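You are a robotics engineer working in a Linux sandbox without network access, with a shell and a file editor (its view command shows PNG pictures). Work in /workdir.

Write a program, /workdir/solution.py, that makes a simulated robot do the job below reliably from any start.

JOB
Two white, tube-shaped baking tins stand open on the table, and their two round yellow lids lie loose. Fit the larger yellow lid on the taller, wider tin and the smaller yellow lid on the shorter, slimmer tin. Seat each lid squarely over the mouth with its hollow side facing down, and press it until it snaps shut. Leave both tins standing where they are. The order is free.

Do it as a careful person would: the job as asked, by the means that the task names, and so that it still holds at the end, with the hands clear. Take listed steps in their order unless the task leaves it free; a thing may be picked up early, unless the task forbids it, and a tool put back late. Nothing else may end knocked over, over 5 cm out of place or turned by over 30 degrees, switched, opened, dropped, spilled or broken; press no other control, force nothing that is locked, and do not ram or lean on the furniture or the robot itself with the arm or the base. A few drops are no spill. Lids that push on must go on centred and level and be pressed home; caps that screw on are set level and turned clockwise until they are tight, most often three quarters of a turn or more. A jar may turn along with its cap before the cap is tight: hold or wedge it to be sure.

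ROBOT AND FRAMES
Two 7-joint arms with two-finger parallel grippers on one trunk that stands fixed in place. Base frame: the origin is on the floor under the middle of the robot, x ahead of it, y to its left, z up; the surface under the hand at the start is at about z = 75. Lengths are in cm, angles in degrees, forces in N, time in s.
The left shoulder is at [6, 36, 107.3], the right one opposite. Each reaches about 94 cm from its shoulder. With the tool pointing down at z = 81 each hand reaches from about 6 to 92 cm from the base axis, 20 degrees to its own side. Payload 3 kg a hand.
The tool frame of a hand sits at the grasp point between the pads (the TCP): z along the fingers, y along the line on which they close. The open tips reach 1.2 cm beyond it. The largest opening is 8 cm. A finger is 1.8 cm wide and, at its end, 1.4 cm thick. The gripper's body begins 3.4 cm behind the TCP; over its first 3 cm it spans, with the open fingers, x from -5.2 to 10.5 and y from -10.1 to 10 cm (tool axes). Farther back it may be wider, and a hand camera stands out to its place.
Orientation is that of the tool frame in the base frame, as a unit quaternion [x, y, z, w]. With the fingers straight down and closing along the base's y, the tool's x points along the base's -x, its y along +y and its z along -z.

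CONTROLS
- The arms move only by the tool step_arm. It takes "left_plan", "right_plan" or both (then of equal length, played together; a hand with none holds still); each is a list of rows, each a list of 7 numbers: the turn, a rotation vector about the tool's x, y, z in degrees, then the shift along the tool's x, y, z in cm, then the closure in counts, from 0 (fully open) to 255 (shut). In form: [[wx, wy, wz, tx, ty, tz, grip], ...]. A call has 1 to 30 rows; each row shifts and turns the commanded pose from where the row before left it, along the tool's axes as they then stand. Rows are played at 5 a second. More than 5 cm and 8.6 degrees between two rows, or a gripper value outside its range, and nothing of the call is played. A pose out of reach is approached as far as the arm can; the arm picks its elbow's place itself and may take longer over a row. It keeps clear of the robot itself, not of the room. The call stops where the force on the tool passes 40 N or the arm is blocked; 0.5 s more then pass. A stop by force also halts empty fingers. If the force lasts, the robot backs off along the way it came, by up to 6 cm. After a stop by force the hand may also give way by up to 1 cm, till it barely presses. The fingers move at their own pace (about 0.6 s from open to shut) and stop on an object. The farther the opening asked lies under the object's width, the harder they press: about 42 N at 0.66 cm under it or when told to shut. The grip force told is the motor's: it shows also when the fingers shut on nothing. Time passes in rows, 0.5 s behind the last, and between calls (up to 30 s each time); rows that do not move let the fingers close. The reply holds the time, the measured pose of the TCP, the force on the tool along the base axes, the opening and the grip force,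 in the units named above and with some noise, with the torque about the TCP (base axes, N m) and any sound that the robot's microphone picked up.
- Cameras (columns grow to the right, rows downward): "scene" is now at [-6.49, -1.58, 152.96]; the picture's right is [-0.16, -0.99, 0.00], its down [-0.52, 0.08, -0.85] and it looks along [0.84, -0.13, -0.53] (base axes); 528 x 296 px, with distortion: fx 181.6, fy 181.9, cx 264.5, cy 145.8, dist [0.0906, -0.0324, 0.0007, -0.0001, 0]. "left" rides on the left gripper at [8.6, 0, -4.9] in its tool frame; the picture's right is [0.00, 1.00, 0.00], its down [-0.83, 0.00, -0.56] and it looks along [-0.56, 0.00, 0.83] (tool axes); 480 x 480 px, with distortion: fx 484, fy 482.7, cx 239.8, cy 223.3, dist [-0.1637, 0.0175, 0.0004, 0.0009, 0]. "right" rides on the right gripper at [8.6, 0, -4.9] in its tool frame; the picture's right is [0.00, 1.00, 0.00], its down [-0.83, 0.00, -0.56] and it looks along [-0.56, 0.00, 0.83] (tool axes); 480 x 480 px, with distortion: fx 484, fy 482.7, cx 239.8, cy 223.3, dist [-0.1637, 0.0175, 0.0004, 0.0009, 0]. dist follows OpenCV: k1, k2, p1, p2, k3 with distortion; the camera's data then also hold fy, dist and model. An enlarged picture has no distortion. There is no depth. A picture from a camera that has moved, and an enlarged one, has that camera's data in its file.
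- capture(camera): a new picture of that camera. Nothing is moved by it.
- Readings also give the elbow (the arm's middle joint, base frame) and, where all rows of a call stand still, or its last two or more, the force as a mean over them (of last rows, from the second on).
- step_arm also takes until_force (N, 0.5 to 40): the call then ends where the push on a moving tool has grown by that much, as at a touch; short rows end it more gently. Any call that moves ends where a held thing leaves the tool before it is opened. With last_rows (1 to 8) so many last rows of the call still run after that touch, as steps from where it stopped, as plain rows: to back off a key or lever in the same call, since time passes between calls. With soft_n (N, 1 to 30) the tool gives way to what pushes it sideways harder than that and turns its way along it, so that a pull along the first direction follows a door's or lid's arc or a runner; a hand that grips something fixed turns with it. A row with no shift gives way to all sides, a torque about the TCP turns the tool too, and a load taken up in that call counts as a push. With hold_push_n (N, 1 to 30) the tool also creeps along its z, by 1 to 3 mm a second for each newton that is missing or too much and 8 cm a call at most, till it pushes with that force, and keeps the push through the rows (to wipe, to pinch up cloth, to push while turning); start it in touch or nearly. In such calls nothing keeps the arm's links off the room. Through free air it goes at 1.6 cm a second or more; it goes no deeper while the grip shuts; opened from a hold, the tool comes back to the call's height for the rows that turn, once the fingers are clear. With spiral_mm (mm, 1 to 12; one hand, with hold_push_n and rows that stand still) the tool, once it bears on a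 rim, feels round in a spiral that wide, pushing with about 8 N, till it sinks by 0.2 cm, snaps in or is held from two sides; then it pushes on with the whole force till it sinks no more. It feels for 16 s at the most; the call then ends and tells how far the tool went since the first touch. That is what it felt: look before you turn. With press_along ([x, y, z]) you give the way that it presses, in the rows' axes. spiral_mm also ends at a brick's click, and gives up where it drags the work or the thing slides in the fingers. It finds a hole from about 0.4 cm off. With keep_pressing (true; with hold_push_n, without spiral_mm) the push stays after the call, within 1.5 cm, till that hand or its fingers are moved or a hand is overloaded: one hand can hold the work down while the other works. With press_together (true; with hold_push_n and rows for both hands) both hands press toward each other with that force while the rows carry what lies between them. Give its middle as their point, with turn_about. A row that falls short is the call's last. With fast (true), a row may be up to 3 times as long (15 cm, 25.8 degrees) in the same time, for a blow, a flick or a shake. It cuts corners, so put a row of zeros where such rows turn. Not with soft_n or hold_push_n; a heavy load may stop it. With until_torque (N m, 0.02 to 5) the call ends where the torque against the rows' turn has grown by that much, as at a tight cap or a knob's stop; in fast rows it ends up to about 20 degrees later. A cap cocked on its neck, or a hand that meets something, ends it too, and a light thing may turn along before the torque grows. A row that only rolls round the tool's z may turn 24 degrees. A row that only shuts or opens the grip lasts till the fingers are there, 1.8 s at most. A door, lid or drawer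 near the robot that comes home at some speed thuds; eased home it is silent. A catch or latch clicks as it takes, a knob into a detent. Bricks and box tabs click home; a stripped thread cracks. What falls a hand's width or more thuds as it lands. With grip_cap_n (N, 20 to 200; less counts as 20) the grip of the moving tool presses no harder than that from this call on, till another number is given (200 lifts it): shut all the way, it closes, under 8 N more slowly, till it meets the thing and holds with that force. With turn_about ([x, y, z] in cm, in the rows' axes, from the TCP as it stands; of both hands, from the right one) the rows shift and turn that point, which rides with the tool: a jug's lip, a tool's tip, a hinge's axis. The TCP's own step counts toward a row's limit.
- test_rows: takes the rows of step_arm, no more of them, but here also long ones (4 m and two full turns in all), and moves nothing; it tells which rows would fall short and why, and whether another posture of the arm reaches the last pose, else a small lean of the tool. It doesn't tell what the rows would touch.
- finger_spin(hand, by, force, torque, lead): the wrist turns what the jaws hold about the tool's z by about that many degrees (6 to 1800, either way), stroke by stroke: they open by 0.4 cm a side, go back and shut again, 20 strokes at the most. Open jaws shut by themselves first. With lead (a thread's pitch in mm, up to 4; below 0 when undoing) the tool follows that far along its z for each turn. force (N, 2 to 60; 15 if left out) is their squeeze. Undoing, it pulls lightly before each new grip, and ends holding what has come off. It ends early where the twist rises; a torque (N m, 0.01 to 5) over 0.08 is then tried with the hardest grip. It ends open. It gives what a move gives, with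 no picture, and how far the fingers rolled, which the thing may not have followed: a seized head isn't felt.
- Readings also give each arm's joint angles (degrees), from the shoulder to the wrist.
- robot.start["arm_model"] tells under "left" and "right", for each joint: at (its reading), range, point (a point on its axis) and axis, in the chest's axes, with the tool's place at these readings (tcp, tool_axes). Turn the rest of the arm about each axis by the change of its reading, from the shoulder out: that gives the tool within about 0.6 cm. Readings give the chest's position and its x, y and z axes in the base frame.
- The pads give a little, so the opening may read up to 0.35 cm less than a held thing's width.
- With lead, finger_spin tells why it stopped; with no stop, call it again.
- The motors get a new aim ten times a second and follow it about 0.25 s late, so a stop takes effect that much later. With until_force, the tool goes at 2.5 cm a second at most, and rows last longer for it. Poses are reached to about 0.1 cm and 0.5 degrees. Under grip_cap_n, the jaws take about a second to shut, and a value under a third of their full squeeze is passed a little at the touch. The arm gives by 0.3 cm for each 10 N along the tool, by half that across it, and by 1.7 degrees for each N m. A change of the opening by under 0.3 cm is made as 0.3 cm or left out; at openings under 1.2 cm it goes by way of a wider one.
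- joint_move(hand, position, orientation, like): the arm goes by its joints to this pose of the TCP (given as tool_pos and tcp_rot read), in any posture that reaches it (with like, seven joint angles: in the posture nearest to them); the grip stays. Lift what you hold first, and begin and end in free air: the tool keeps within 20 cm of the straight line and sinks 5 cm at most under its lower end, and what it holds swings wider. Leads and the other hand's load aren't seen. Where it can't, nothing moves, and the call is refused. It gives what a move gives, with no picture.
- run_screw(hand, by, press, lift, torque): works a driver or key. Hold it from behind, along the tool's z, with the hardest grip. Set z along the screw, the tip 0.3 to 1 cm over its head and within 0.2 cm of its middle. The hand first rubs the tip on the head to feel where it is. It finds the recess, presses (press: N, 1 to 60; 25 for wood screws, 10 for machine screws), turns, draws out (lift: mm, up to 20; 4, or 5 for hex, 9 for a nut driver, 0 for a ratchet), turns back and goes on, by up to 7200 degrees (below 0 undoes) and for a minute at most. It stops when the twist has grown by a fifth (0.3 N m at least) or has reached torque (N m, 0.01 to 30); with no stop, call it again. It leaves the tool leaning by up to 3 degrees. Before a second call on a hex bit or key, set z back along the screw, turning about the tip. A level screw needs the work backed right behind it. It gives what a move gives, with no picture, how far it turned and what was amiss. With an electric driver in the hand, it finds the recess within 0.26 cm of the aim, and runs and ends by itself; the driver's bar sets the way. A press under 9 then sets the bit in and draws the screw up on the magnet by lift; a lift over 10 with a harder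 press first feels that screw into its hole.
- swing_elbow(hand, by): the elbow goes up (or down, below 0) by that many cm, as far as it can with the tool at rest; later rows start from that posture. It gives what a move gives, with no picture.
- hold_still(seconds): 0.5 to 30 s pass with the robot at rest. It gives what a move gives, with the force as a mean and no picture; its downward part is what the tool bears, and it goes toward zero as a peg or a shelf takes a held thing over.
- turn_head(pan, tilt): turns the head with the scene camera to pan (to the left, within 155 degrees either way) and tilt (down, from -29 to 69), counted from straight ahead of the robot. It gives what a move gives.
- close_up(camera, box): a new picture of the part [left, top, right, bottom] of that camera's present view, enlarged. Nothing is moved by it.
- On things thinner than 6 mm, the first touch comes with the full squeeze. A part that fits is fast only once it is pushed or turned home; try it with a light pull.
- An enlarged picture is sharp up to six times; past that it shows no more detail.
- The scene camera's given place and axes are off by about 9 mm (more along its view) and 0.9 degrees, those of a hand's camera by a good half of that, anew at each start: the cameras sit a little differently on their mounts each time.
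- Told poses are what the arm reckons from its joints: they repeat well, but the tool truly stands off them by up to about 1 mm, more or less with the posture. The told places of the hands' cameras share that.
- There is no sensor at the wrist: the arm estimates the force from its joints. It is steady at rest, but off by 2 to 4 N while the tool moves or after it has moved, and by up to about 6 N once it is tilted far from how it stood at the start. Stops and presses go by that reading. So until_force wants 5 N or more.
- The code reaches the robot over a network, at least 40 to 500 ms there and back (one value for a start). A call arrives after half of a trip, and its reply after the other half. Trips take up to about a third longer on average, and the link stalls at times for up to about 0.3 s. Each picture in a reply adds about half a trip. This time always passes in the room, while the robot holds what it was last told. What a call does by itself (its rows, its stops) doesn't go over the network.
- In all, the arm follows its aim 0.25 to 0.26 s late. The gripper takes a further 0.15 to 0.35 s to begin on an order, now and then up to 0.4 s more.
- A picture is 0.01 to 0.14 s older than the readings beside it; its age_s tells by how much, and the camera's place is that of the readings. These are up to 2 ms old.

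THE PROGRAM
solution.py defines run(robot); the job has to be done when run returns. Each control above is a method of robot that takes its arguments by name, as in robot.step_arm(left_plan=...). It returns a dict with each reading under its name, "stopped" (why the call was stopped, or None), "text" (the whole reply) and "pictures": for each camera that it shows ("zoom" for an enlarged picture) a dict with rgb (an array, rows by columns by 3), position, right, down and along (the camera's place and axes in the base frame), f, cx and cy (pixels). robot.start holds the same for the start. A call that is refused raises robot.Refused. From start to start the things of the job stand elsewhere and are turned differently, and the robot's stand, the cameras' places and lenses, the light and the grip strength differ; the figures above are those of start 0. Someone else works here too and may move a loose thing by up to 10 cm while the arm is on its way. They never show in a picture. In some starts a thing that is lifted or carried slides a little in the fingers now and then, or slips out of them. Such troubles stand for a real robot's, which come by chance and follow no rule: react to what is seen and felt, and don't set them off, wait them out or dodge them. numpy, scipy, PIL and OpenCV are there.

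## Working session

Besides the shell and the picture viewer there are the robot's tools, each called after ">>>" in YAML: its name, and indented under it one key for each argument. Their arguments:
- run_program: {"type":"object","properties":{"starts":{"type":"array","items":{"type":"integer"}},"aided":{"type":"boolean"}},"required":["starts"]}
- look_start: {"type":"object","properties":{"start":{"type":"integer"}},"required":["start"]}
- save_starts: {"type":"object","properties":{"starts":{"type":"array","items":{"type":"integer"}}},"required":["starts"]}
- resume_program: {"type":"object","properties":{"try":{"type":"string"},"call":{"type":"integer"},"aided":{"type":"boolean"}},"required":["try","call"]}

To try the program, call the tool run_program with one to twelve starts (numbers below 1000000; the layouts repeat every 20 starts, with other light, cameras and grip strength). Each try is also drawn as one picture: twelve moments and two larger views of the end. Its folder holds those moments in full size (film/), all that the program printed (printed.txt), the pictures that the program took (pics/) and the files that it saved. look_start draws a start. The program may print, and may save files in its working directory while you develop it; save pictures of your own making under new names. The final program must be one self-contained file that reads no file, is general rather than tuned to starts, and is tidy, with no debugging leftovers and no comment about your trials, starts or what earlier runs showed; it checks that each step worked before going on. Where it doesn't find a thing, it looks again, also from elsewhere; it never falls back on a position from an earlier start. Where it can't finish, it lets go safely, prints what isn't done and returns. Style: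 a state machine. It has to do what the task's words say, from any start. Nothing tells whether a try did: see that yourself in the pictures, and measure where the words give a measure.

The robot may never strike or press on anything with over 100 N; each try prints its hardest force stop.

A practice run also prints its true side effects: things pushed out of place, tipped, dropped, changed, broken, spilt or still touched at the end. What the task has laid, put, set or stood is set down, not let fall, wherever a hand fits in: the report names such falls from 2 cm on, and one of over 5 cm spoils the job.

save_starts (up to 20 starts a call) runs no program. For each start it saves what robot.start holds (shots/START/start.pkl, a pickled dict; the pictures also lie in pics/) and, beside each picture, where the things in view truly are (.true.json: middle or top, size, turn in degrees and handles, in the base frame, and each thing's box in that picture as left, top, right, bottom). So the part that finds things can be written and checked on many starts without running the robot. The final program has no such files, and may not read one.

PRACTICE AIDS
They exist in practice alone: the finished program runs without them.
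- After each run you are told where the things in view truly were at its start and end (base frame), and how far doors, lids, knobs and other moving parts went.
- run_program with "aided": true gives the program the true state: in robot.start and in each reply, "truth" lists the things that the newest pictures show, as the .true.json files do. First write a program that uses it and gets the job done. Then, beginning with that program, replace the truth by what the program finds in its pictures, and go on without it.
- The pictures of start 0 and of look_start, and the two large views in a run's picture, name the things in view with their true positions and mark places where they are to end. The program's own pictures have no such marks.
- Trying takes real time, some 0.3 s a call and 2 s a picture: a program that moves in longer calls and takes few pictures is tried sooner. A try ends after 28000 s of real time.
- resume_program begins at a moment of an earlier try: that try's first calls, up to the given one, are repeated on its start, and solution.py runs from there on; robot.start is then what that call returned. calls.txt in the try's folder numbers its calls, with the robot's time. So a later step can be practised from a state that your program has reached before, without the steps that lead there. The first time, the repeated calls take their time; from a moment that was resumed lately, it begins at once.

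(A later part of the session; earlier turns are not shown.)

View /tmp/m.png

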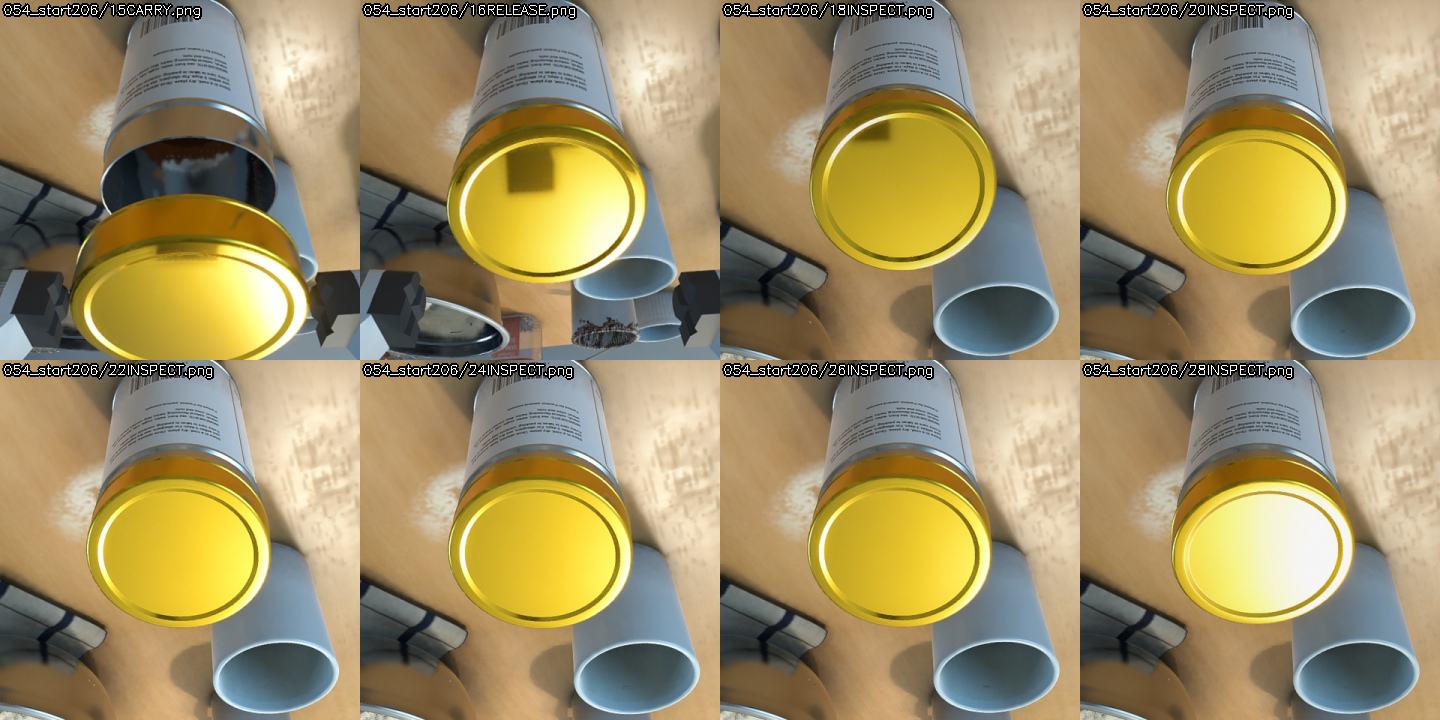

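```bash
cd /workdir && wc -l src/*.py && cat src/d_job.py | sed -n 1,420p
```

```text
   98 src/a_base.py
  311 src/b_vision.py
  214 src/c_arm.py
  681 src/d_job.py
 1304 total
# ---------------------------------------------------------------- the job

WORKSPACE = np.array([66.0, 0.0, TABLE]), (36.0, 62.0)      # its middle, and how far it extends in x and y
HOVER = 3.0             # a held lid waits this high over the rim
HOOK_TILT = 7.0         # the near side of a lid goes on first, lower by this angle
HOOK_GAP = 0.15         # it passes the rim this far outside
HOOK_DEPTH = 0.35
FACET = 22.5            # the crown of a lid has flats this far apart
LEVEL = 6.0             # a lid that leans less than this can be taken or pressed home
LOW_TILT = 22           # with the fingers on the table, more tilt would put the camera down


class State(Enum):
    CHOOSE = auto()
    SURVEY = auto()
    SEARCH = auto()
    PLAN = auto()
    MEASURE_TIN = auto()
    MEASURE_LID = auto()
    GRASP = auto()
    CARRY = auto()
    SEAT = auto()
    RELEASE = auto()
    INSPECT = auto()
    NUDGE = auto()
    PRESS = auto()
    DRAG = auto()
    PINCH = auto()
    STAND_UP = auto()
    TOPPLE = auto()
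    PUT_DOWN = auto()
    RECOVER = auto()
    GIVE_UP = auto()
    FINISH = auto()
    DONE = auto()


# How often a state may come up for one lid; 60 for all the others.
VISITS = {State.SURVEY: 30, State.SEARCH: 2, State.MEASURE_TIN: 10, State.GRASP: 24, State.NUDGE: 12, State.PRESS: 8,
          State.DRAG: 8, State.PINCH: 8, State.TOPPLE: 8, State.PUT_DOWN: 8, State.RELEASE: 20}


class Job:
    """Each state is a method that does one step, checks it and gives the next state."""

    def __init__(self, robot):
        self.robot = robot
        self.arms = [Arm(robot, "left"), Arm(robot, "right")]
        self.waiting = [LARGE, SMALL]   # the large tin first: the small lid could fall into it
        self.closed = []
        self.tins = {}                  # the middle of each mouth, as last seen
        self.measured = {}              # for a tin, the arm whose camera has measured it
        self.kind = self.lid = None
        self.other_lids = []
        self.ground = None
        self.held = None                # the lid's middle and axis in the tool frame
        self.origin = None              # the pose in which it was picked up
        self.visits = Counter()
        self.ruled_out = []             # places where a closer look found nothing

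    def run(self):
        state = State.CHOOSE
        while state is not State.DONE:
            self.visits[state] += 1
            if self.visits[state] > VISITS.get(state, 60):
                state = State.GIVE_UP
            try:
                state = getattr(self, state.name.lower())()
            except (Interrupted, self.robot.Refused) as trouble:
                print(f"{state.name}: {trouble}")
                self.arm.aim_here()
                state = {State.GIVE_UP: State.CHOOSE, State.FINISH: State.DONE}.get(state, State.RECOVER)
        for kind in (LARGE, SMALL):
            print(f"The {kind.name} lid", "is pressed home." if kind in self.closed else "is NOT fitted.")

    # ------------------------------------------------------------ helpers

    @property
    def tin(self):
        return self.tins[self.kind]

    @property
    def lid_top(self):
        return self.lid[:3] + LID_HEIGHT / 2 * UP

    def lid_is_on_tin(self):
        return self.lid[2] > self.kind.rim - 3

    def holding(self):
        return self.held is not None and self.arm.squeeze > 4 and self.arm.width > 0.15

    def note_hold(self, lid):
        """Remember how a lid in this pose lies in the hand."""
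        self.held = self.arm.rotation.T @ (lid[:3] - self.arm.place), self.arm.rotation.T @ axis_of(lid)

    def posts(self, own_tin=True, lids=True):
        """What the hand has to keep clear of; a tin that only the head has seen gets more room."""
        tins = [Post(centre, kind.lid + (0 if kind in self.measured else 2.0), kind.rim + 0.5)
                for kind, centre in self.tins.items() if own_tin or kind is not self.kind]
        return tins + self.other_lids if lids else tins

    def easiest(self, options, opening, **which_posts):
        """Of some options, each an effort and poses, the easiest poses that the arm can take without touching."""
        arm, posts, fit = self.arm, self.posts(**which_posts), []
        for effort, poses in options:
            if all(map(arm.reaches, poses)) and not arm.has_bumped(poses[0]):
                hull = arm.hull(poses, opening)
                if clearance(hull, posts) > 0.5:
                    fit.append((effort + 3000 * self.ground.clutter(hull), poses))
        fit.sort(key=lambda option: option[0])
        return next((poses for _, poses in fit[:60] if arm.can_follow(poses)), None)

    def approaches(self, poses_for, target, tilts, turns=None):
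        """Options for each yaw and tilt: a hand that is straight and faces the target has it easiest."""
        return [(abs(turn) + 4 * tilt, poses_for(self.arm.bearing(target) + turn, tilt))
                for turn, tilt in product(turns or self.arm.turns(10), tilts)]

    def take_arm(self, arm):
        """Work on with this arm, the other one aside."""
        if arm is not self.arm:
            self.arm.park()
            self.arm = arm

    def nearest_arm(self, place):
        return min(self.arms, key=lambda arm: apart(place, arm.shoulder))

    def stand_to_see(self, target, distance, turn=0.0, angle=31.0, least_tilt=0):
        """Point the hand's camera at a target, turned off its bearing; tell whether that was in reach."""
        arm = self.arm
        poses = [viewing(target, arm.bearing(target) + turn, tilt, distance, angle) for tilt in range(least_tilt, 46, 3)]
        pose = next(filter(arm.reaches, poses), None)
        if pose is None or abs(turn) > 60 and not arm.can_follow([pose]):
            return False
        arm.closure = OPEN
        arm.travel(pose)
        return True

    def allowed(self, what, place):
        middle, span = WORKSPACE
        return ((np.abs(place[:2] - middle[:2]) < span).all()
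                and not any(what == other and apart(place, spot) < 3 for other, spot in self.ruled_out))

    def note_tins(self, view, centre, span):
        """Take the places of open tins from a view; one that is already measured shows how far its camera is off."""
        for kind in (LARGE, SMALL):
            others = [place for other, place in self.tins.items() if other is not kind]
            known = self.tins.get(kind)
            found = [(score, place) for score, place in find_tins(view, kind, centre, span)
                     if score > 0.55 and self.allowed("tin", place) and all(apart(place, o) > 5.5 for o in others)
                     and (known is None or apart(place, known) < 15)]
            if found and kind not in self.closed:
                place = max(found, key=lambda candidate: candidate[0])[1]
                if kind in self.measured and apart(place, known) < 5:
                    view.position = view.position + known - place
                else:
                    self.tins[kind] = place
                    self.measured.pop(kind, None)

    def note_lids(self, view, slack):
        """Take the lids' poses from a view; tell whether it shows the present one."""
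        lids = [lid for lid in find_lids(view, self.tins, slack) if self.allowed("lid", lid.pose)]
        self.lid = next((lid.pose for lid in lids if lid.kind is self.kind), None)
        self.other_lids = [Post(lid.pose[:3], lid.kind.lid, TABLE + LID_HEIGHT)
                           for lid in lids if lid.kind in self.waiting][:1] or self.other_lids
        return self.lid is not None

    def head_view(self):
        """An enlarged picture of the workspace from the head."""
        self.robot.turn_head(pan=0, tilt=45)
        view = View(self.robot.capture(camera="scene")["pictures"]["scene"])
        middle, (_, half_width) = WORKSPACE
        size = np.array(view.rgb.shape[1::-1]) - 1.0
        half = size / size[0] * min(half_width * view.scale(middle) * 1.1, size[0] / 2)
        centre = np.clip(view.project(middle), half, size - half)
        box = np.r_[centre - half, centre + half].tolist()
        return View(self.robot.close_up(camera="scene", box=box)["pictures"]["zoom"])

    # ------------------------------------------------------------ finding

    def choose(self):
        if not self.waiting:
            return State.FINISH
        self.kind = self.waiting.pop(0)
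        self.other_lids, self.ruled_out = [], []
        self.visits.clear()
        for arm in self.arms:
            arm.snapped = False
        return State.SURVEY

    def survey(self):
        """Find tins and lids roughly with the head's camera, and map the bare table."""
        for arm in self.arms:
            self.take_arm(arm)
        self.arm.park()
        view = self.head_view()
        self.note_tins(view, *WORKSPACE)
        seen = self.note_lids(view, 2.5)
        own_lid = [Post(self.lid[:3], self.kind.lid, self.lid_top[2])] if seen else []
        self.ground = Ground(view, self.posts() + own_lid)
        return State.PLAN if seen and self.kind in self.tins else State.SEARCH

    def search(self):
        """Look over the table from above with the hands' cameras for what the head doesn't see."""
        middle, _ = WORKSPACE
        spots = [middle + [x, y, 0] for y in (50, 25, 0, -25, -50) for x in (-18, 0, 18)]
        if self.kind in self.tins:
            spots = sorted([at_height(self.tin, TABLE), *spots], key=lambda spot: apart(spot, self.tin))
        self.ruled_out.clear()
        for spot in spots:
            self.take_arm(self.nearest_arm(spot))
            if self.stand_to_see(spot, 44, angle=25):
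                view = self.arm.look()
                self.note_tins(view, spot, (20, 25))
                if (self.lid is not None or self.note_lids(view, 2.0)) and self.kind in self.tins:
                    del self.visits[State.SEARCH]
                    return State.PLAN
        return State.SURVEY

    def plan(self):
        """Choose the arm: the tin must be in its reach, and a lid is best taken from straight above."""
        def stretch(arm):
            to_lid, to_tin = apart(self.lid, arm.shoulder), apart(self.tin, arm.shoulder)
            return max(to_lid + 7, to_tin) + 5 * max(to_tin - 84, 0) - 3 * (self.measured.get(self.kind) is arm)

        if self.lid_is_on_tin():
            self.take_arm(self.measured.get(self.kind) or self.nearest_arm(self.lid))
            return State.INSPECT
        self.take_arm(min(self.arms, key=stretch))
        return State.MEASURE_LID if self.measured.get(self.kind) is self.arm else State.MEASURE_TIN

    def measure_tin(self):
        """See the mouth from several sides: that gives its place, and how the camera sits on the hand."""
        kind, arm = self.kind, self.arm
        mouths, centre = [], self.tin
        for turn, tilt, distance, angle in ((0, 9, 30, 31), (50, 0, 21, 31), (-50, 0, 21, 31), (0, 0, 17, 38)):
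            if not self.stand_to_see(centre, distance, turn, angle, tilt):
                continue
            if mouths:
                mouth = fit_mouth(arm.look_closely(centre, kind.radius + 1.5), kind, centre, 1.5, (0.96, 1.0, 1.04))
            else:
                mouth = fit_mouth(arm.look(), kind, centre, 12.0, (0.95, 1.0, 1.05))
                if mouth is None or label_score(mouth.view, kind, mouth.centre) < 0.3:
                    self.ruled_out.append(("tin", self.tins.pop(kind)))
                    self.measured.pop(kind, None)
                    return State.SURVEY
            if mouth is not None:
                mouths.append(mouth)
                mount, centre, misfit = calibrate(mouths, kind)
                self.tins[kind] = centre
                if misfit > 0.06:
                    return State.MEASURE_TIN
                arm.mount = mount
        if len(mouths) < 3:
            return State.MEASURE_TIN
        self.measured[kind] = arm
        return State.PLAN

    def measure_lid(self):
        """See the lid from above and decide how to take it."""
        arm, expected = self.arm, self.lid
        target = at_height(expected, TABLE + LID_HEIGHT / 2)

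        def hindrance(turn):
            pose = viewing(target, arm.bearing(target) + turn, 0, 29)
            sights = np.linspace(circle(target, self.kind.lid, 12), pose.place + pose.rotation @ CAMERA, 16)
            return abs(turn) + 40 * sum(clearance(sight, self.posts()) < 0 for sight in sights.swapaxes(0, 1))

        stands = (turn for turn in sorted(arm.turns(50), key=hindrance) if self.stand_to_see(target, 29, turn))
        views = (arm.look() for _ in islice(stands, 3))
        if not any(self.note_lids(view, 1.2) for view in views):
            if self.lid is not None:
                return State.DRAG
            self.ruled_out.append(("lid", expected))
            return State.SURVEY
        standing = lean_of(self.lid) > 75
        if standing and axis_of(self.lid) @ axis_of(expected) < 0:
            self.lid[3:] *= -1      # its outline doesn't tell the top from the hollow side
        if apart(self.lid, expected) > 4 or self.lid_is_on_tin():
            return State.PLAN
        return State.TOPPLE if standing else State.GRASP

    # ------------------------------------------------------------ taking the lid to the tin

    def crown_pose(self, yaw, back):
        """The pose in which the fingertips pass just under the lid's top, this far behind its middle."""
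        return Pose(self.lid_top + (TIP - 0.15) * UP - back * heading(yaw), yaw, 0)

    def grasp_poses(self, yaw, tilt):
        """The pose in which the lid is held, and others that the hand needs room for."""
        if self.kind is LARGE:
            return [self.crown_pose(yaw + turn, back) for turn, back in ((0, 1.15), (-FACET / 3, 2.7), (FACET / 3, 0))]
        depth = bringing(lowest_tip(tilt), self.lid_top - (LID_HEIGHT - 0.25) * UP, yaw, tilt).place[2]
        return [bringing([0, 0, 0.55], self.lid_top, yaw, tilt).at(depth)]

    def grasp(self):
        """Feel the lid's top, take hold of it and check the hold."""
        arm, kind = self.arm, self.kind
        poses = self.easiest(self.approaches(self.grasp_poses, self.lid, [0] if kind is LARGE else [0, 6, 12, 18]), 8.0)
        if poses is None or lean_of(self.lid) > 2 * LEVEL:
            return State.DRAG
        _, yaw, tilt = hold = poses[0]
        arm.travel(hold.at(TRAVEL))
        arm.descend(hold.shifted(5.5 * UP))
        view, expected = arm.look(), self.lid
        lid = fit_lid(view, view.yellowness(), kind, expected, [1, 1, 0.3, 3, 3], reaches=(0.8, 0.4, 0.2, 0.1))
        if lid.support < 0.55 or apart(lid.pose, expected) > 1:
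            return State.MEASURE_LID
        self.lid = lid.pose
        top = self.feel_top(yaw, tilt)
        if top is None:
            return State.PINCH
        if top > TABLE + LID_HEIGHT + 0.4:
            return State.DRAG
        self.lid = np.r_[self.lid[:2], top - LID_HEIGHT / 2, 0, 0]
        if kind is LARGE:
            self.take_by_crown(yaw)
        else:
            self.take_by_skirt(yaw, tilt)
        self.note_hold(self.lid)
        self.origin = arm.aim
        return State.CARRY if self.holding() else State.RECOVER

    def feel_top(self, yaw, tilt):
        """The height of the lid's top by touch, or None where the fingers sink into its hollow."""
        arm = self.arm
        tip = lowest_tip(tilt)
        pose = bringing(tip, self.lid_top - 0.8 * heading(yaw), yaw, tilt)
        arm.closure = 200
        arm.descend(pose.shifted(1.0 * UP))
        touched = arm.move(pose.shifted(-1.0 * UP), step=0.2, until_force=5)
        top = (arm.place + arm.rotation @ tip)[2]
        arm.move(pose.shifted(1.0 * UP))
        return top if touched and top > self.lid[2] + 0.2 else None

    def take_by_crown(self, yaw):
        """The large lid is wider than the jaws: they rest on its shoulder and take its crown just behind the middle.

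        How near the middle they get depends on how the crown's facets lie, so they try at several yaws.
        """
        arm = self.arm
        yaws = [yaw - FACET / 3, yaw, yaw + FACET / 3]
        arm.closure = OPEN
        arm.move(self.crown_pose(yaws[0], 2.7).shifted(UP), step=0.5)
        arm.descend(self.crown_pose(yaws[0], 2.7), step=0.4)
        best = min(yaws, key=self.slide_up)
        if best != yaws[-1]:
            self.slide_up(best)
        eased = arm.aim.shifted(-0.2 * heading(best))
        arm.move(eased, eased.shifted(-0.35 * UP))
        arm.grip(16)
        arm.grip(16)

    def slide_up(self, yaw):
        """Slide the open jaws up to the crown, which centres it; tell how far ahead of them its middle stays."""
        arm = self.arm
        arm.move(*(self.crown_pose(yaw, back).shifted(-0.7 * arm.error[2] * UP) for back in (2.2, 1.15)), step=0.3)
        view, expected = arm.look(), self.lid + np.r_[0.3 * heading(yaw), 0, 0]
        lid = fit_lid(view, view.yellowness(), LARGE, expected, [1, 1, 0.1, 0.3, 0.3], reaches=(0.6, 0.3, 0.1, 0.1))
        if lid.support < 0.5:
            raise Interrupted("the lid isn't between the jaws")
        self.lid[:2] = lid.pose[:2]
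        return (self.lid[:3] - arm.place) @ heading(yaw)

    def take_by_skirt(self, yaw, tilt):
        arm, (hold,) = self.arm, self.grasp_poses(yaw, tilt)
        arm.grip(OPEN)
        arm.move(hold.shifted(2.5 * UP))
        arm.descend(hold.shifted(-arm.error), step=0.5)
        arm.grip(60)
        arm.grip(60)

    def seating(self, yaw, lean, outside, height):
        """The pose that holds the lid at a lean, its near edge this far outside the rim and this high over it."""
        centre, axis = self.held
        backward = np.array([1.0, 0, 0]) - axis[0] * axis
        edge = centre + self.kind.radius * backward / np.linalg.norm(backward) - LID_HEIGHT / 2 * axis
        tilt = lean - np.degrees(np.arctan2(axis[0], -axis[2]))
        return bringing(edge, self.tin - (self.kind.radius + outside) * heading(yaw) + height * UP, yaw, tilt)

    def hook_way(self):
        """The yaw and the lid's lean for putting it on, or None."""
        arm, posts = self.arm, self.posts(own_tin=False)
        ways = product(range(-110, 111, 10), np.arange(HOOK_TILT, 30, 1.0))
        for turn, lean in sorted(ways, key=lambda way: abs(way[0]) + 4 * way[1]):
            yaw = arm.bearing(self.tin) + turn
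            poses = [self.seating(yaw, lean, -0.3, height) for height in (HOVER, -1.3)]
            if all(map(arm.reaches, poses)) and clearance(arm.hull(poses, 8.0), posts) > 0.5:
                return yaw, lean
        return None

    def see_held_lid(self, view):
        """The pose of the lid in the fingers, where it may have slid, or None."""
        arm, yellow = self.arm, view.yellowness()
        centre, axis = self.held
        prior = pose_from(arm.place + arm.rotation @ centre, arm.rotation @ axis)
        fits = [fit_lid(view, yellow, self.kind, prior, [0.6, 0.6, 0.3, 3, 3], reaches=(0.8, 0.4, 0.2, 0.1, 0.1))]
        fits += [fit_patch(view, yellow, self.kind, border, prior, [1, 1, 1, 10, 10])
                 for border in yellow_patches(view, yellow)[:1]]
        best = fits[0] if fits[0].support > fits[-1].support - 0.1 else fits[-1]
        return best.pose if best.support > 0.5 and np.linalg.norm(best.pose[:3] - prior[:3]) < 3 else None

    def carry(self):
        """Bring the lid over the tin and see both in one picture, till they are in line."""
        arm = self.arm
        way = self.hook_way()
        if way is None:
            return State.PUT_DOWN
        hover = self.seating(*way, HOOK_GAP, HOVER)
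        if apart(hover.place, arm.place) > 2:
            level = max(hover.place[2], LARGE.rim + 5.5)
            arm.move(arm.aim.at(level), hover.at(level), step=3.0)
        arm.move(hover, step=2.0)
        view = arm.look()
        lid = self.see_held_lid(view)
        if lid is None or not self.holding():
            return State.RECOVER
        self.note_hold(lid)
        hidden = cv2.convexHull(view.project(posed(lid_points(self.kind) * 1.06, lid)).astype(np.int32))
        clear = cv2.fillConvexPoly(np.ones(view.rgb.shape[:2], np.float32), hidden, 0)
```

```bash
cd /workdir && sed -n 420,700p src/d_job.py
```

```text
        clear = cv2.fillConvexPoly(np.ones(view.rgb.shape[:2], np.float32), hidden, 0)
        mouth = fit_mouth(view, self.kind, self.tin, 1.5, clear=clear)
        if mouth is None:
            del self.measured[self.kind]
            return State.PUT_DOWN
        self.tins[self.kind] = mouth.centre
        return State.SEAT if apart(self.seating(*way, HOOK_GAP, HOVER).place, hover.place) < 1.0 else State.CARRY

    def seat(self):
        """Hook the lid's near side over the rim, draw it up to the neck, level it and let it down."""
        arm = self.arm
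        way = self.hook_way()
        if way is None:
            return State.PUT_DOWN
        yaw, lean = way
        arm.move(self.seating(yaw, lean, HOOK_GAP, 0.6), step=1.0)
        leans = [angle for angle in np.arange(lean, -1, -1.0) if arm.reaches(self.seating(yaw, angle, -0.3, -1.3))]
        path = [self.seating(yaw, lean, HOOK_GAP, -HOOK_DEPTH),
                *(self.seating(yaw, angle, -0.15, -HOOK_DEPTH) for angle in leans)]
        if leans[-1] < 3:
            path.append(self.seating(yaw, leans[-1], -0.1, -1.0))
        arm.move(*(pose.shifted(-arm.error) for pose in path), step=0.2, turn=1.5, until_force=6)
        return State.RELEASE

    def release(self):
        """Let go and see that the lid stays behind; one that sticks in the open jaws is levered off."""
        arm = self.arm
        resting = arm.aim
        arm.grip(OPEN if arm.width > 3 else AJAR)
        arm.move(resting.shifted(3 * UP), step=1.5)
        lid = self.see_held_lid(arm.look())
        if lid is not None and np.linalg.norm(lid[:3] - arm.place - arm.rotation @ self.held[0]) < 1:
            arm.move(resting.shifted(-0.5 * UP), step=0.3, until_force=8)
            heel, tilt = lowest_tip(1), min(resting.tilt + 15, LOW_TILT if resting.place[2] < SMALL.rim else 45)
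            arm.move(bringing(heel, arm.place + arm.rotation @ heel - 0.2 * UP, resting.yaw, tilt), turn=2.0)
            return State.RELEASE
        self.held = None
        if resting.place[2] < SMALL.rim - 3:
            return State.SURVEY
        self.lid = np.r_[self.tin, 0, 0]
        return State.INSPECT

    # ------------------------------------------------------------ closing the tin

    def inspect(self):
        """See how the lid sits on its tin."""
        expected = at_height(self.lid, self.kind.rim)
        if not (self.stand_to_see(expected, 24, least_tilt=6)
                and self.note_lids(self.arm.look_closely(expected, self.kind.lid + 3.5), 2.0)
                and self.lid_is_on_tin()):
            return State.SURVEY
        if any(apart(self.lid, tin) < kind.radius for kind, tin in self.tins.items() if kind is not self.kind):
            return State.GIVE_UP
        if apart(self.lid, self.tin) > self.kind.radius:
            self.tins[self.kind] = at_height(self.lid, self.kind.rim)
        if lean_of(self.lid) > LEVEL or self.lid[2] > self.kind.rim + 0.3:
            nearly_level = lean_of(self.lid) < 1.5 * LEVEL and 2 * self.visits[State.PRESS] <= self.visits[State.NUDGE]
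            return State.PRESS if nearly_level else State.NUDGE
        self.tins[self.kind] = at_height(self.lid, self.kind.rim)
        if self.arm.snapped:
            self.closed.append(self.kind)
            return State.CHOOSE
        return State.PRESS

    def nudge(self):
        """A lid that hangs on one side: push that side in and up with the fingertips, till the other drops."""
        arm, kind, lid = self.arm, self.kind, self.lid
        beyond, rise = ((0.25, 1.0), (0.4, 1.4), (0.25, 0.0), (0.5, 0.5))[(self.visits[State.NUDGE] - 1) % 4]
        axis = axis_of(lid)
        low = heading(yaw_of(axis if lean_of(lid) > LEVEL else lid[:3] - self.tin))
        outward = low - (low @ axis) * axis
        outward /= np.linalg.norm(outward)
        shoulder, bead = (lid[:3] + kind.lid * outward + height * axis for height in (0.6, -0.9))
        neck = min(self.tin @ low, bead @ low - kind.lid + 0.1)
        self.tins[kind] = at_height(lid[:3] + (neck - lid[:3] @ low) * low, kind.rim)

        def poses_for(yaw, tilt):
            half = 0.9 if abs(heading(yaw) @ low) > 0.7 else 1.4
            start = shoulder + (half + 0.6) * low + (TIP - 1.3) * UP
            end = at_height(self.tin + (kind.lid + half - beyond) * low, start[2] + rise)
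            return [Pose(place, yaw, tilt) for place in (start, start - 0.7 * low, end)]

        turn = (yaw_of(low) - arm.bearing(self.tin) + 45) % 90 - 45
        options = self.approaches(poses_for, self.tin, range(0, 42, 2), (turn, turn - 90, turn + 90))
        poses = self.easiest(options, 0.0, own_tin=False)
        if poses is None:
            return State.GIVE_UP
        start, contact, end = poses
        arm.closure = SHUT
        arm.travel(start.at(kind.rim + 5))
        if not arm.move(start, step=0.5, until_force=8):
            arm.move(contact, end, step=0.15, until_force=8)
        arm.move(arm.aim.shifted(0.8 * low), step=0.4)
        return State.INSPECT

    def press(self):
        """Press on the middle of the lid with shut fingers till it snaps."""
        arm = self.arm

        def poses_for(yaw, tilt):
            return [bringing(lowest_tip(tilt), self.lid_top + height * UP, yaw, tilt) for height in (0.5, -3.5)]

        options = self.approaches(poses_for, self.lid, range(0, 42, 2), range(-90, 91, 15))
        poses = self.easiest(options, 0.0, own_tin=False)
        if poses is None:
            return State.GIVE_UP
        above, below = poses
        arm.closure = SHUT
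        arm.travel(above.shifted(3 * UP))
        arm.descend(above)
        arm.move(below, step=0.135, until_force=30 if self.visits[State.PRESS] == 1 else 34)
        arm.move(above, step=1.0)
        return State.INSPECT

    # ------------------------------------------------------------ a lid that lies badly

    def spots(self, offsets, room):
        """Places for the lid, each with an effort: best near it, in the arm's reach, with room, off other things."""
        def effort(spot):
            crowding = sum(max(post.radius + 11 - apart(spot, post.centre), 0) ** 2 / 2 for post in self.posts())
            stretch = max(apart(spot, self.arm.shoulder) - 72, 0)
            return apart(spot, self.lid) + 5 * (crowding + stretch + 2 * max(room - self.ground.room(spot), 0))

        spots = at_height(self.lid, TABLE) + offsets
        return sorted(zip(map(effort, spots), spots), key=lambda pair: pair[0])

    def drag(self):
        """Bring the lid to a better spot: push it from behind or, with no room there, draw it by its top."""
        kind, lid = self.kind, at_height(self.lid, TABLE)
        if self.lid[2] > TABLE + kind.lid + 1.5:
            return State.GIVE_UP

        def slides_to(spot):
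            path = np.linspace(lid, spot, 12)
            return (self.ground.room(spot) >= min(kind.lid - 1, self.ground.room(lid))
                    and all(clearance(path, [post]) > min(kind.lid, clearance(path[:1], [post]) - 0.05)
                            for post in self.posts(lids=False)))

        def poses_for(yaw, tilt, spot, ahead):
            pose = bringing(lowest_tip(tilt), lid + ahead * heading(yaw_of(spot - lid)) + 0.7 * UP, yaw, tilt)
            return [pose.shifted(share * (spot - lid)) for share in (0, 0.5, 1)]

        spots = [(effort, spot) for effort, spot in self.spots(circle(0, 8, 18), kind.lid + 5) if slides_to(spot)]
        touches = {-kind.lid - 2.2: 0} | {share * kind.lid: 450 + 300 * share for share in (-0.5, 0.2, 0.6, 0.9)}
        for arm in sorted(self.arms, key=lambda arm: apart(lid, arm.shoulder)):
            self.take_arm(arm)
            options = [(effort + touches[ahead] + abs(turn) / 2 + tilt,
                        poses_for(arm.bearing(lid) + turn, tilt, spot, ahead))
                       for (effort, spot), ahead, turn, tilt in product(spots, touches, arm.turns(20), (0, LOW_TILT))]
            poses = self.easiest(options, 0.0, lids=False)
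            if poses is not None:
                arm.closure = SHUT
                arm.travel(poses[0].at(TRAVEL))
                arm.descend(poses[0].shifted((2 * (self.lid[2] - TABLE) + 1.2) * UP))
                arm.move(poses[0], step=0.3, until_force=6)
                pressing = arm.aim.shifted(-0.3 * UP)
                arm.move(pressing, pressing.shifted(poses[-1].place - poses[0].place), step=0.6, until_force=20)
                arm.move(arm.aim.shifted(3 * UP), step=1.0)
                return State.SURVEY
        return State.GIVE_UP

    def pinch(self):
        """The lid lies hollow side up: take it by its wall, with the hand tilted as far as the table allows."""
        arm, kind = self.arm, self.kind

        def poses_for(yaw, tilt, side):
            wall = at_height(self.lid, TABLE + 0.55) + (kind.lid - 0.15) * heading(yaw + side)
            return [bringing([0, 0, 0.7], wall, yaw, tilt).at(bringing(lowest_tip(tilt), wall, yaw, tilt).place[2])]

        poses = self.easiest([option for side in (90, -90) for option in
                              self.approaches(partial(poses_for, side=side), self.lid, [LOW_TILT])], 2.2)
        if poses is None:
            return State.DRAG
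        arm.closure = AJAR
        arm.travel(poses[0].at(TRAVEL))
        arm.descend(poses[0].shifted(3 * UP))
        arm.descend(poses[0].shifted(-arm.error), step=0.5)
        arm.grip(SHUT)
        arm.grip(SHUT)
        self.note_hold(np.r_[at_height(self.lid, TABLE + LID_HEIGHT / 2), 180, 0])
        self.origin = arm.aim
        return State.STAND_UP if self.holding() else State.RECOVER

    def stand_up(self):
        """Turn the pinched lid upright and stand it on its edge, its hollow toward the hand."""
        arm, kind, (centre, _) = self.arm, self.kind, self.held

        def poses_for(spot, turn):
            standing = bringing(centre, spot + kind.lid * UP, arm.bearing(spot) + turn, LOW_TILT - 89.5)
            return [standing.shifted(4 * UP), standing, standing.shifted(3.5 * heading(standing.yaw))]

        spots = self.spots([[x, y, 0] for x, y in product(range(-24, 25, 3), repeat=2)], kind.lid + 10)
        poses = self.easiest([(4 * effort, poses_for(spot, arm.sign * turn))
                              for effort, spot in spots[:40] for turn in (-125, -100, 100)], 3.6)
        if poses is None:
            return State.GIVE_UP
        above, standing, clear = poses
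        arm.move(arm.aim.at(TRAVEL), above.at(TRAVEL), step=3.0)
        arm.descend(above)
        arm.move(standing.shifted(-0.5 * UP), step=0.2, until_force=6)
        if not self.holding():
            return State.RECOVER
        arm.grip(140)
        arm.grip(140)
        self.held = None
        arm.move(clear.at(arm.aim.place[2]), step=0.7)
        self.lid = pose_from(standing.place + standing.rotation @ centre, -heading(standing.yaw))
        return State.MEASURE_LID

    def topple(self):
        """Push over a lid that stands on its edge, so that the side that was taken for its top comes up."""
        arm, way = self.arm, -heading(yaw_of(axis_of(self.lid)))
        top = at_height(self.lid, TABLE + 2 * self.kind.lid - 0.3)

        def poses_for(yaw, tilt):
            return [Pose(top + far * way, yaw, tilt) for far in (-3.5, 1.5)]

        poses = self.easiest(self.approaches(poses_for, top, (0, 10, 20, 30, 40)), 0.0)
        if poses is None:
            return State.DRAG
        arm.closure = SHUT
        arm.travel(poses[0].at(TRAVEL))
        arm.descend(poses[0])
        arm.move(poses[1], step=0.7, until_force=8)
        return State.SURVEY

    # ------------------------------------------------------------ backing out

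    def put_down(self):
        """Set the lid down where it came from."""
        self.arm.travel(self.origin.at(TRAVEL))
        self.arm.move(self.origin.shifted(0.1 * UP), step=0.5, until_force=6)
        return State.RELEASE

    def recover(self):
        """After a stop or a slip: put down a lid that is still held, else draw back and look again."""
        arm = self.arm
        arm.grip(arm.closure)
        if self.holding():
            return State.PUT_DOWN
        self.held = None
        arm.grip(OPEN if arm.width > 3 else AJAR)
        arm.move(arm.aim.shifted(3 * UP), step=1.5)
        return State.SURVEY

    def give_up(self):
        print(f"Giving up on the {self.kind.name} lid.")
        if self.holding():
            self.put_down()
            self.release()
        return State.CHOOSE

    def finish(self):
        for arm in self.arms:
            arm.closure = OPEN
            self.take_arm(arm)
        self.arm.park()
        return State.DONE


def run(robot):
    Job(robot).run()
```

```bash
cd /workdir && cat src/a_base.py src/c_arm.py
```

```text
"""Fit the two yellow lids on their tins and press them home.

The job is a state machine (class Job). Lengths are in cm, angles in degrees, places in the base frame.
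A lid's pose is [x, y, z, lean about x, lean about y] of its middle.
"""
from collections import Counter, namedtuple
from dataclasses import dataclass
from enum import Enum, auto
from functools import partial
from itertools import islice, product

import cv2
import numpy as np
from scipy.ndimage import gaussian_filter1d
from scipy.spatial.transform import Rotation

UP = np.array([0.0, 0.0, 1.0])
TABLE = 75.0
LID_HEIGHT = 1.8


@dataclass(frozen=True)
class Kind:
    """The measures of one tin and its lid."""
    name: str
    height: float       # of the tin
    radius: float       # of the tin's neck, outside
    mouth: float        # of the tin's neck, inside
    skirt: float        # radius of the lid as a camera sees it
    lid: float          # radius of the lid as a finger meets it

    @property
    def rim(self):
        return TABLE + self.height


LARGE = Kind("large", 12.6, 3.9, 3.763, 4.01, 4.3)
SMALL = Kind("small", 10.0, 3.0, 2.911, 3.157, 3.4)


# ---------------------------------------------------------------- geometry

def heading(yaw):
    return np.array([np.cos(np.radians(yaw)), np.sin(np.radians(yaw)), 0.0])


def yaw_of(vector):
    return np.degrees(np.arctan2(vector[1], vector[0]))


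def at_height(point, z):
    return np.array([point[0], point[1], z])


def apart(a, b):
    """The distance between two places, seen from above."""
    return np.hypot(a[0] - b[0], a[1] - b[1])


def circle(centre, radius, count):
    angles = np.arange(count) * 2 * np.pi / count
    return centre + radius * np.column_stack([np.cos(angles), np.sin(angles), np.zeros(count)])


def posed(points, pose):
    return Rotation.from_rotvec([pose[3], pose[4], 0], degrees=True).apply(points) + pose[:3]


def axis_of(pose):
    return posed(UP, pose) - pose[:3]


def lean_of(pose):
    return np.hypot(pose[3], pose[4])


def pose_from(centre, axis):
    hinge = np.cross(UP, axis)
    sine = np.linalg.norm(hinge)
    return np.r_[centre, hinge[:2] / max(sine, 1e-9) * np.degrees(np.arctan2(sine, axis[2]))]


def solve(residual, prior, spread, tolerance, start=None):
    """Least squares about a prior guess; residuals far beyond the tolerance count for little."""
    prior, spread = np.asarray(prior, float), np.asarray(spread, float)
    unit = np.eye(len(prior))
    u = np.zeros(len(prior)) if start is None else (start - prior) / spread
    for _ in range(12):
        r = residual(prior + u * spread)
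        slope = np.column_stack([(residual(prior + (u + 1e-3 * e) * spread) - r) / 1e-3 for e in unit])
        weighted = slope.T / (1 + (r / tolerance) ** 2) / (2 * tolerance) ** 2
        step = np.linalg.solve(weighted @ slope + unit, weighted @ r + u)
        u -= step
        if np.abs(step * spread).max() < 2e-3:
            break
    return prior + u * spread, residual(prior + u * spread)


# ---------------------------------------------------------------- moving

OPEN, AJAR, SHUT = 0, 185, 255
CAMERA = np.array([8.6, 0.0, -4.9])     # in the tool frame
TIP = 1.2                               # how far the fingers reach beyond the TCP
WRIST = 20.7                            # how far the wrist lies behind it
TRAVEL = 96.0                           # a height of the TCP that passes over all on the table


class Interrupted(Exception):
    """A move ended for another reason than a touch that was asked for."""


class Pose(namedtuple("Pose", "place yaw tilt")):
    """The fingers point down, raised toward the yaw by the tilt; the camera rides behind them and looks that way."""

    @property
    def rotation(self):
        ahead, tilt = heading(self.yaw), np.radians(self.tilt)
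        z = np.sin(tilt) * ahead - np.cos(tilt) * UP
        x = -np.cos(tilt) * ahead - np.sin(tilt) * UP
        return np.column_stack([x, np.cross(z, x), z])

    def shifted(self, by):
        return self._replace(place=self.place + by)

    def at(self, z):
        return self._replace(place=at_height(self.place, z))


def bringing(tool_point, target, yaw, tilt):
    """The pose that brings a point that rides with the tool to a target."""
    pose = Pose(np.asarray(target, float), yaw, tilt)
    return pose.shifted(-pose.rotation @ tool_point)


def lowest_tip(tilt):
    """The point of the fingertips, in the tool frame, that comes down first."""
    return np.array([0.85 * np.sign(tilt), 0, TIP])


def viewing(target, yaw, tilt, distance, angle=31.0):
    """The pose from which the hand's camera sees a target at an angle off the fingers' direction."""
    sight = np.array([-np.sin(np.radians(angle)), 0, np.cos(np.radians(angle))])
    return bringing(CAMERA + distance * sight, target, yaw, tilt)


def shell(*spans):
    """Points on the faces of a box."""
    grid = np.stack(np.meshgrid(*[np.linspace(a, b, int((b - a) / 1.2) + 2) for a, b in spans], indexing="ij"), -1)
    outer = np.ones(grid.shape[:3], bool)
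    outer[1:-1, 1:-1, 1:-1] = False
    return grid[outer]


BODY = np.vstack([shell((-3.2, 3.2), (-10.2, 10.2), (-10, -3.4)), shell((-5.3, 5), (-5.5, 5.5), (-16, -5.5)),
                  shell((3, 10.6), (-3, 3), (-12, -3.4)), shell((-5, 5), (-5, 5), (-27, -16))])
FINGER = shell((-1.1, 1.1), (0, 2.6), (-3.4, TIP))
FOREARM = np.array([[back, aside, 0.3 * back - 6] for back in range(-4, 21, 2) for aside in range(-8, 9, 2)])
Post = namedtuple("Post", "centre radius top")


def clearance(points, posts):
    """The least room between some points and some upright round things."""
    return min((np.maximum(np.linalg.norm(points[:, :2] - post.centre[:2], axis=1) - post.radius,
                           points[:, 2] - post.top).min() for post in posts), default=np.inf)


class Arm:
    def __init__(self, robot, side):
        self.robot, self.side = robot, side
        self.sign = 1 if side == "left" else -1
        self.shoulder = np.array(robot.start["chest position"]) + [6, 36 * self.sign, 0]
        self.mount = np.zeros(6)
        self.closure = OPEN
        self.snapped = False
        self.bumps = []
        self.reply = robot.start
        self.aim = Pose(self.place, 0.0, 0.0)
        self.aim_here()

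    @property
    def place(self):
        return np.array(self.reply[self.side + "_tool_pos"])

    @property
    def rotation(self):
        return Rotation.from_quat(self.reply[self.side + "_tcp_rot"]).as_matrix()

    @property
    def width(self):
        return self.reply[self.side + "_width"]

    @property
    def squeeze(self):
        return self.reply[self.side + "_grip_force"]

    @property
    def error(self):
        """How far the hand stands off its aim."""
        return self.place - self.aim.place

    def bearing(self, point):
        return yaw_of(point[:2] - self.shoulder[:2])

    def reaches(self, pose):
        """Whether the wrist is within the length of upper arm and forearm, with a little to spare."""
        z = pose.rotation[:, 2]
        wrist = pose.place - WRIST * z - self.shoulder
        return np.hypot(wrist @ z, np.linalg.norm(wrist - (wrist @ z) * z) - 8.8) < 70.9

    def can_follow(self, poses):
        """Whether the joints allow these poses, one after the other."""
        reply = self.robot.test_rows(**{self.side + "_plan": self.rows(poses, 50.0, 25.0)})
        return "every row is in reach" in reply["text"]

    def turns(self, step):
        """How far the wrist lets the hand turn away from its bearing."""
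        return [self.sign * turn for turn in range(-200, 111, step)]

    def hull(self, poses, opening):
        """Points on the hand and on the underside of the forearm in some poses."""
        finger, points = FINGER + [0, opening / 2, 0], []
        for pose in poses:
            wrist = pose.place - WRIST * pose.rotation[:, 2]
            back = -heading(self.bearing(wrist))
            points += [np.vstack([BODY, finger, finger * [1, -1, 1]]) @ pose.rotation.T + pose.place,
                       FOREARM @ [back, np.cross(UP, back), UP] + wrist]
        return np.vstack(points)

    def aim_here(self):
        """Take the measured pose as the commanded one, as the robot does after a stop."""
        self.aim_rotation = rotation = self.rotation
        yaw = self.aim.yaw + (yaw_of(rotation[:, 1]) - 90 - self.aim.yaw + 180) % 360 - 180
        tilt = np.degrees(np.arctan2(rotation[:, 2] @ heading(yaw), -rotation[2, 2]))
        self.aim = Pose(self.place, yaw, tilt)

    def play(self, rows, **options):
        """Play rows; tell whether they ended at the touch that was asked for."""
        for first in range(0, len(rows), 30):
            self.reply = self.robot.step_arm(**{self.side + "_plan": rows[first:first + 30]}, **options)
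            self.snapped |= any(line.startswith("heard") and "snap" in line for line in self.reply["text"].split("\n"))
            if self.reply["stopped"]:
                self.aim_here()
                if "as was asked" in self.reply["stopped"]:
                    return True
                raise Interrupted(self.reply["stopped"])
        return False

    def rows(self, poses, step, turn):
        """The rows that lead from the aim through some poses in straight lines."""
        rows, place, rotation = [], self.aim.place, self.aim_rotation
        for start, goal in zip([self.aim, *poses], poses):
            angle = np.hypot(goal.yaw - start.yaw, goal.tilt - start.tilt)
            count = int(max(np.linalg.norm(goal.place - start.place) / step, angle / turn)) + 1
            for share in np.arange(1, count + 1) / count:
                pose = Pose(*(a + (b - a) * share for a, b in zip(start, goal)))
                twist = Rotation.from_matrix(rotation.T @ pose.rotation).as_rotvec(degrees=True)
                rows.append([*twist.tolist(), *(rotation.T @ (pose.place - place)).tolist(), self.closure])
                place, rotation = pose.place, pose.rotation
        return rows

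    def move(self, *poses, step=4.0, turn=7.5, **options):
        """Go through poses; tell whether a touch ended the move."""
        rows = self.rows(poses, step, turn)
        self.aim, self.aim_rotation = poses[-1], poses[-1].rotation
        touched = self.play(rows, **options)
        if not touched and np.linalg.norm(self.error) > 2.0:
            self.aim_here()
            raise Interrupted("the hand fell short of its aim")
        return touched

    def descend(self, pose, step=1.0):
        """Go down to a pose that should be free, feeling for anything in the way."""
        if self.move(pose, step=step, until_force=8):
            self.bumps.append(pose)
            raise Interrupted("the hand met something on its way down")

    def has_bumped(self, pose):
        """Whether the hand has met something on its way down to a pose like this one."""
        return any(apart(pose.place, bump.place) < 5 and heading(pose.yaw) @ heading(bump.yaw) > 0.5
                   for bump in self.bumps)

    def travel(self, pose):
        """Go up, across and down to a pose that lies above the tins."""
        level = max(TRAVEL, min(pose.place[2], self.aim.place[2]))
        stops = [self.aim.at(level)] if self.aim.place[2] < level - 0.1 else []
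        if pose.place[2] < level:
            stops.append(pose.at(level))
        self.move(*stops, pose)

    def grip(self, closure):
        self.closure = closure
        self.play([[0, 0, 0, 0, 0, 0, closure]] * 2)

    def park(self):
        """Stand aside, out of the head's view of the table."""
        pose = Pose(np.array([48, 52 * self.sign, 110.0]), 0.0, 0.0)
        if np.linalg.norm(pose.place - self.aim.place) > 1:
            self.travel(pose)

    def look(self):
        return View(self.robot.capture(camera=self.side)["pictures"][self.side], self.mount)

    def look_closely(self, target, radius):
        """An enlarged picture of what lies within a radius of a target."""
        view = self.look()
        size = np.array(view.rgb.shape[1::-1]) - 1.0
        half = min(radius * view.scale(target), size.min() / 2)
        middle = np.clip(view.project(target), half, size - half)
        box = np.r_[middle - half, middle + half].tolist()
        return View(self.robot.close_up(camera=self.side, box=box)["pictures"]["zoom"], self.mount)
```

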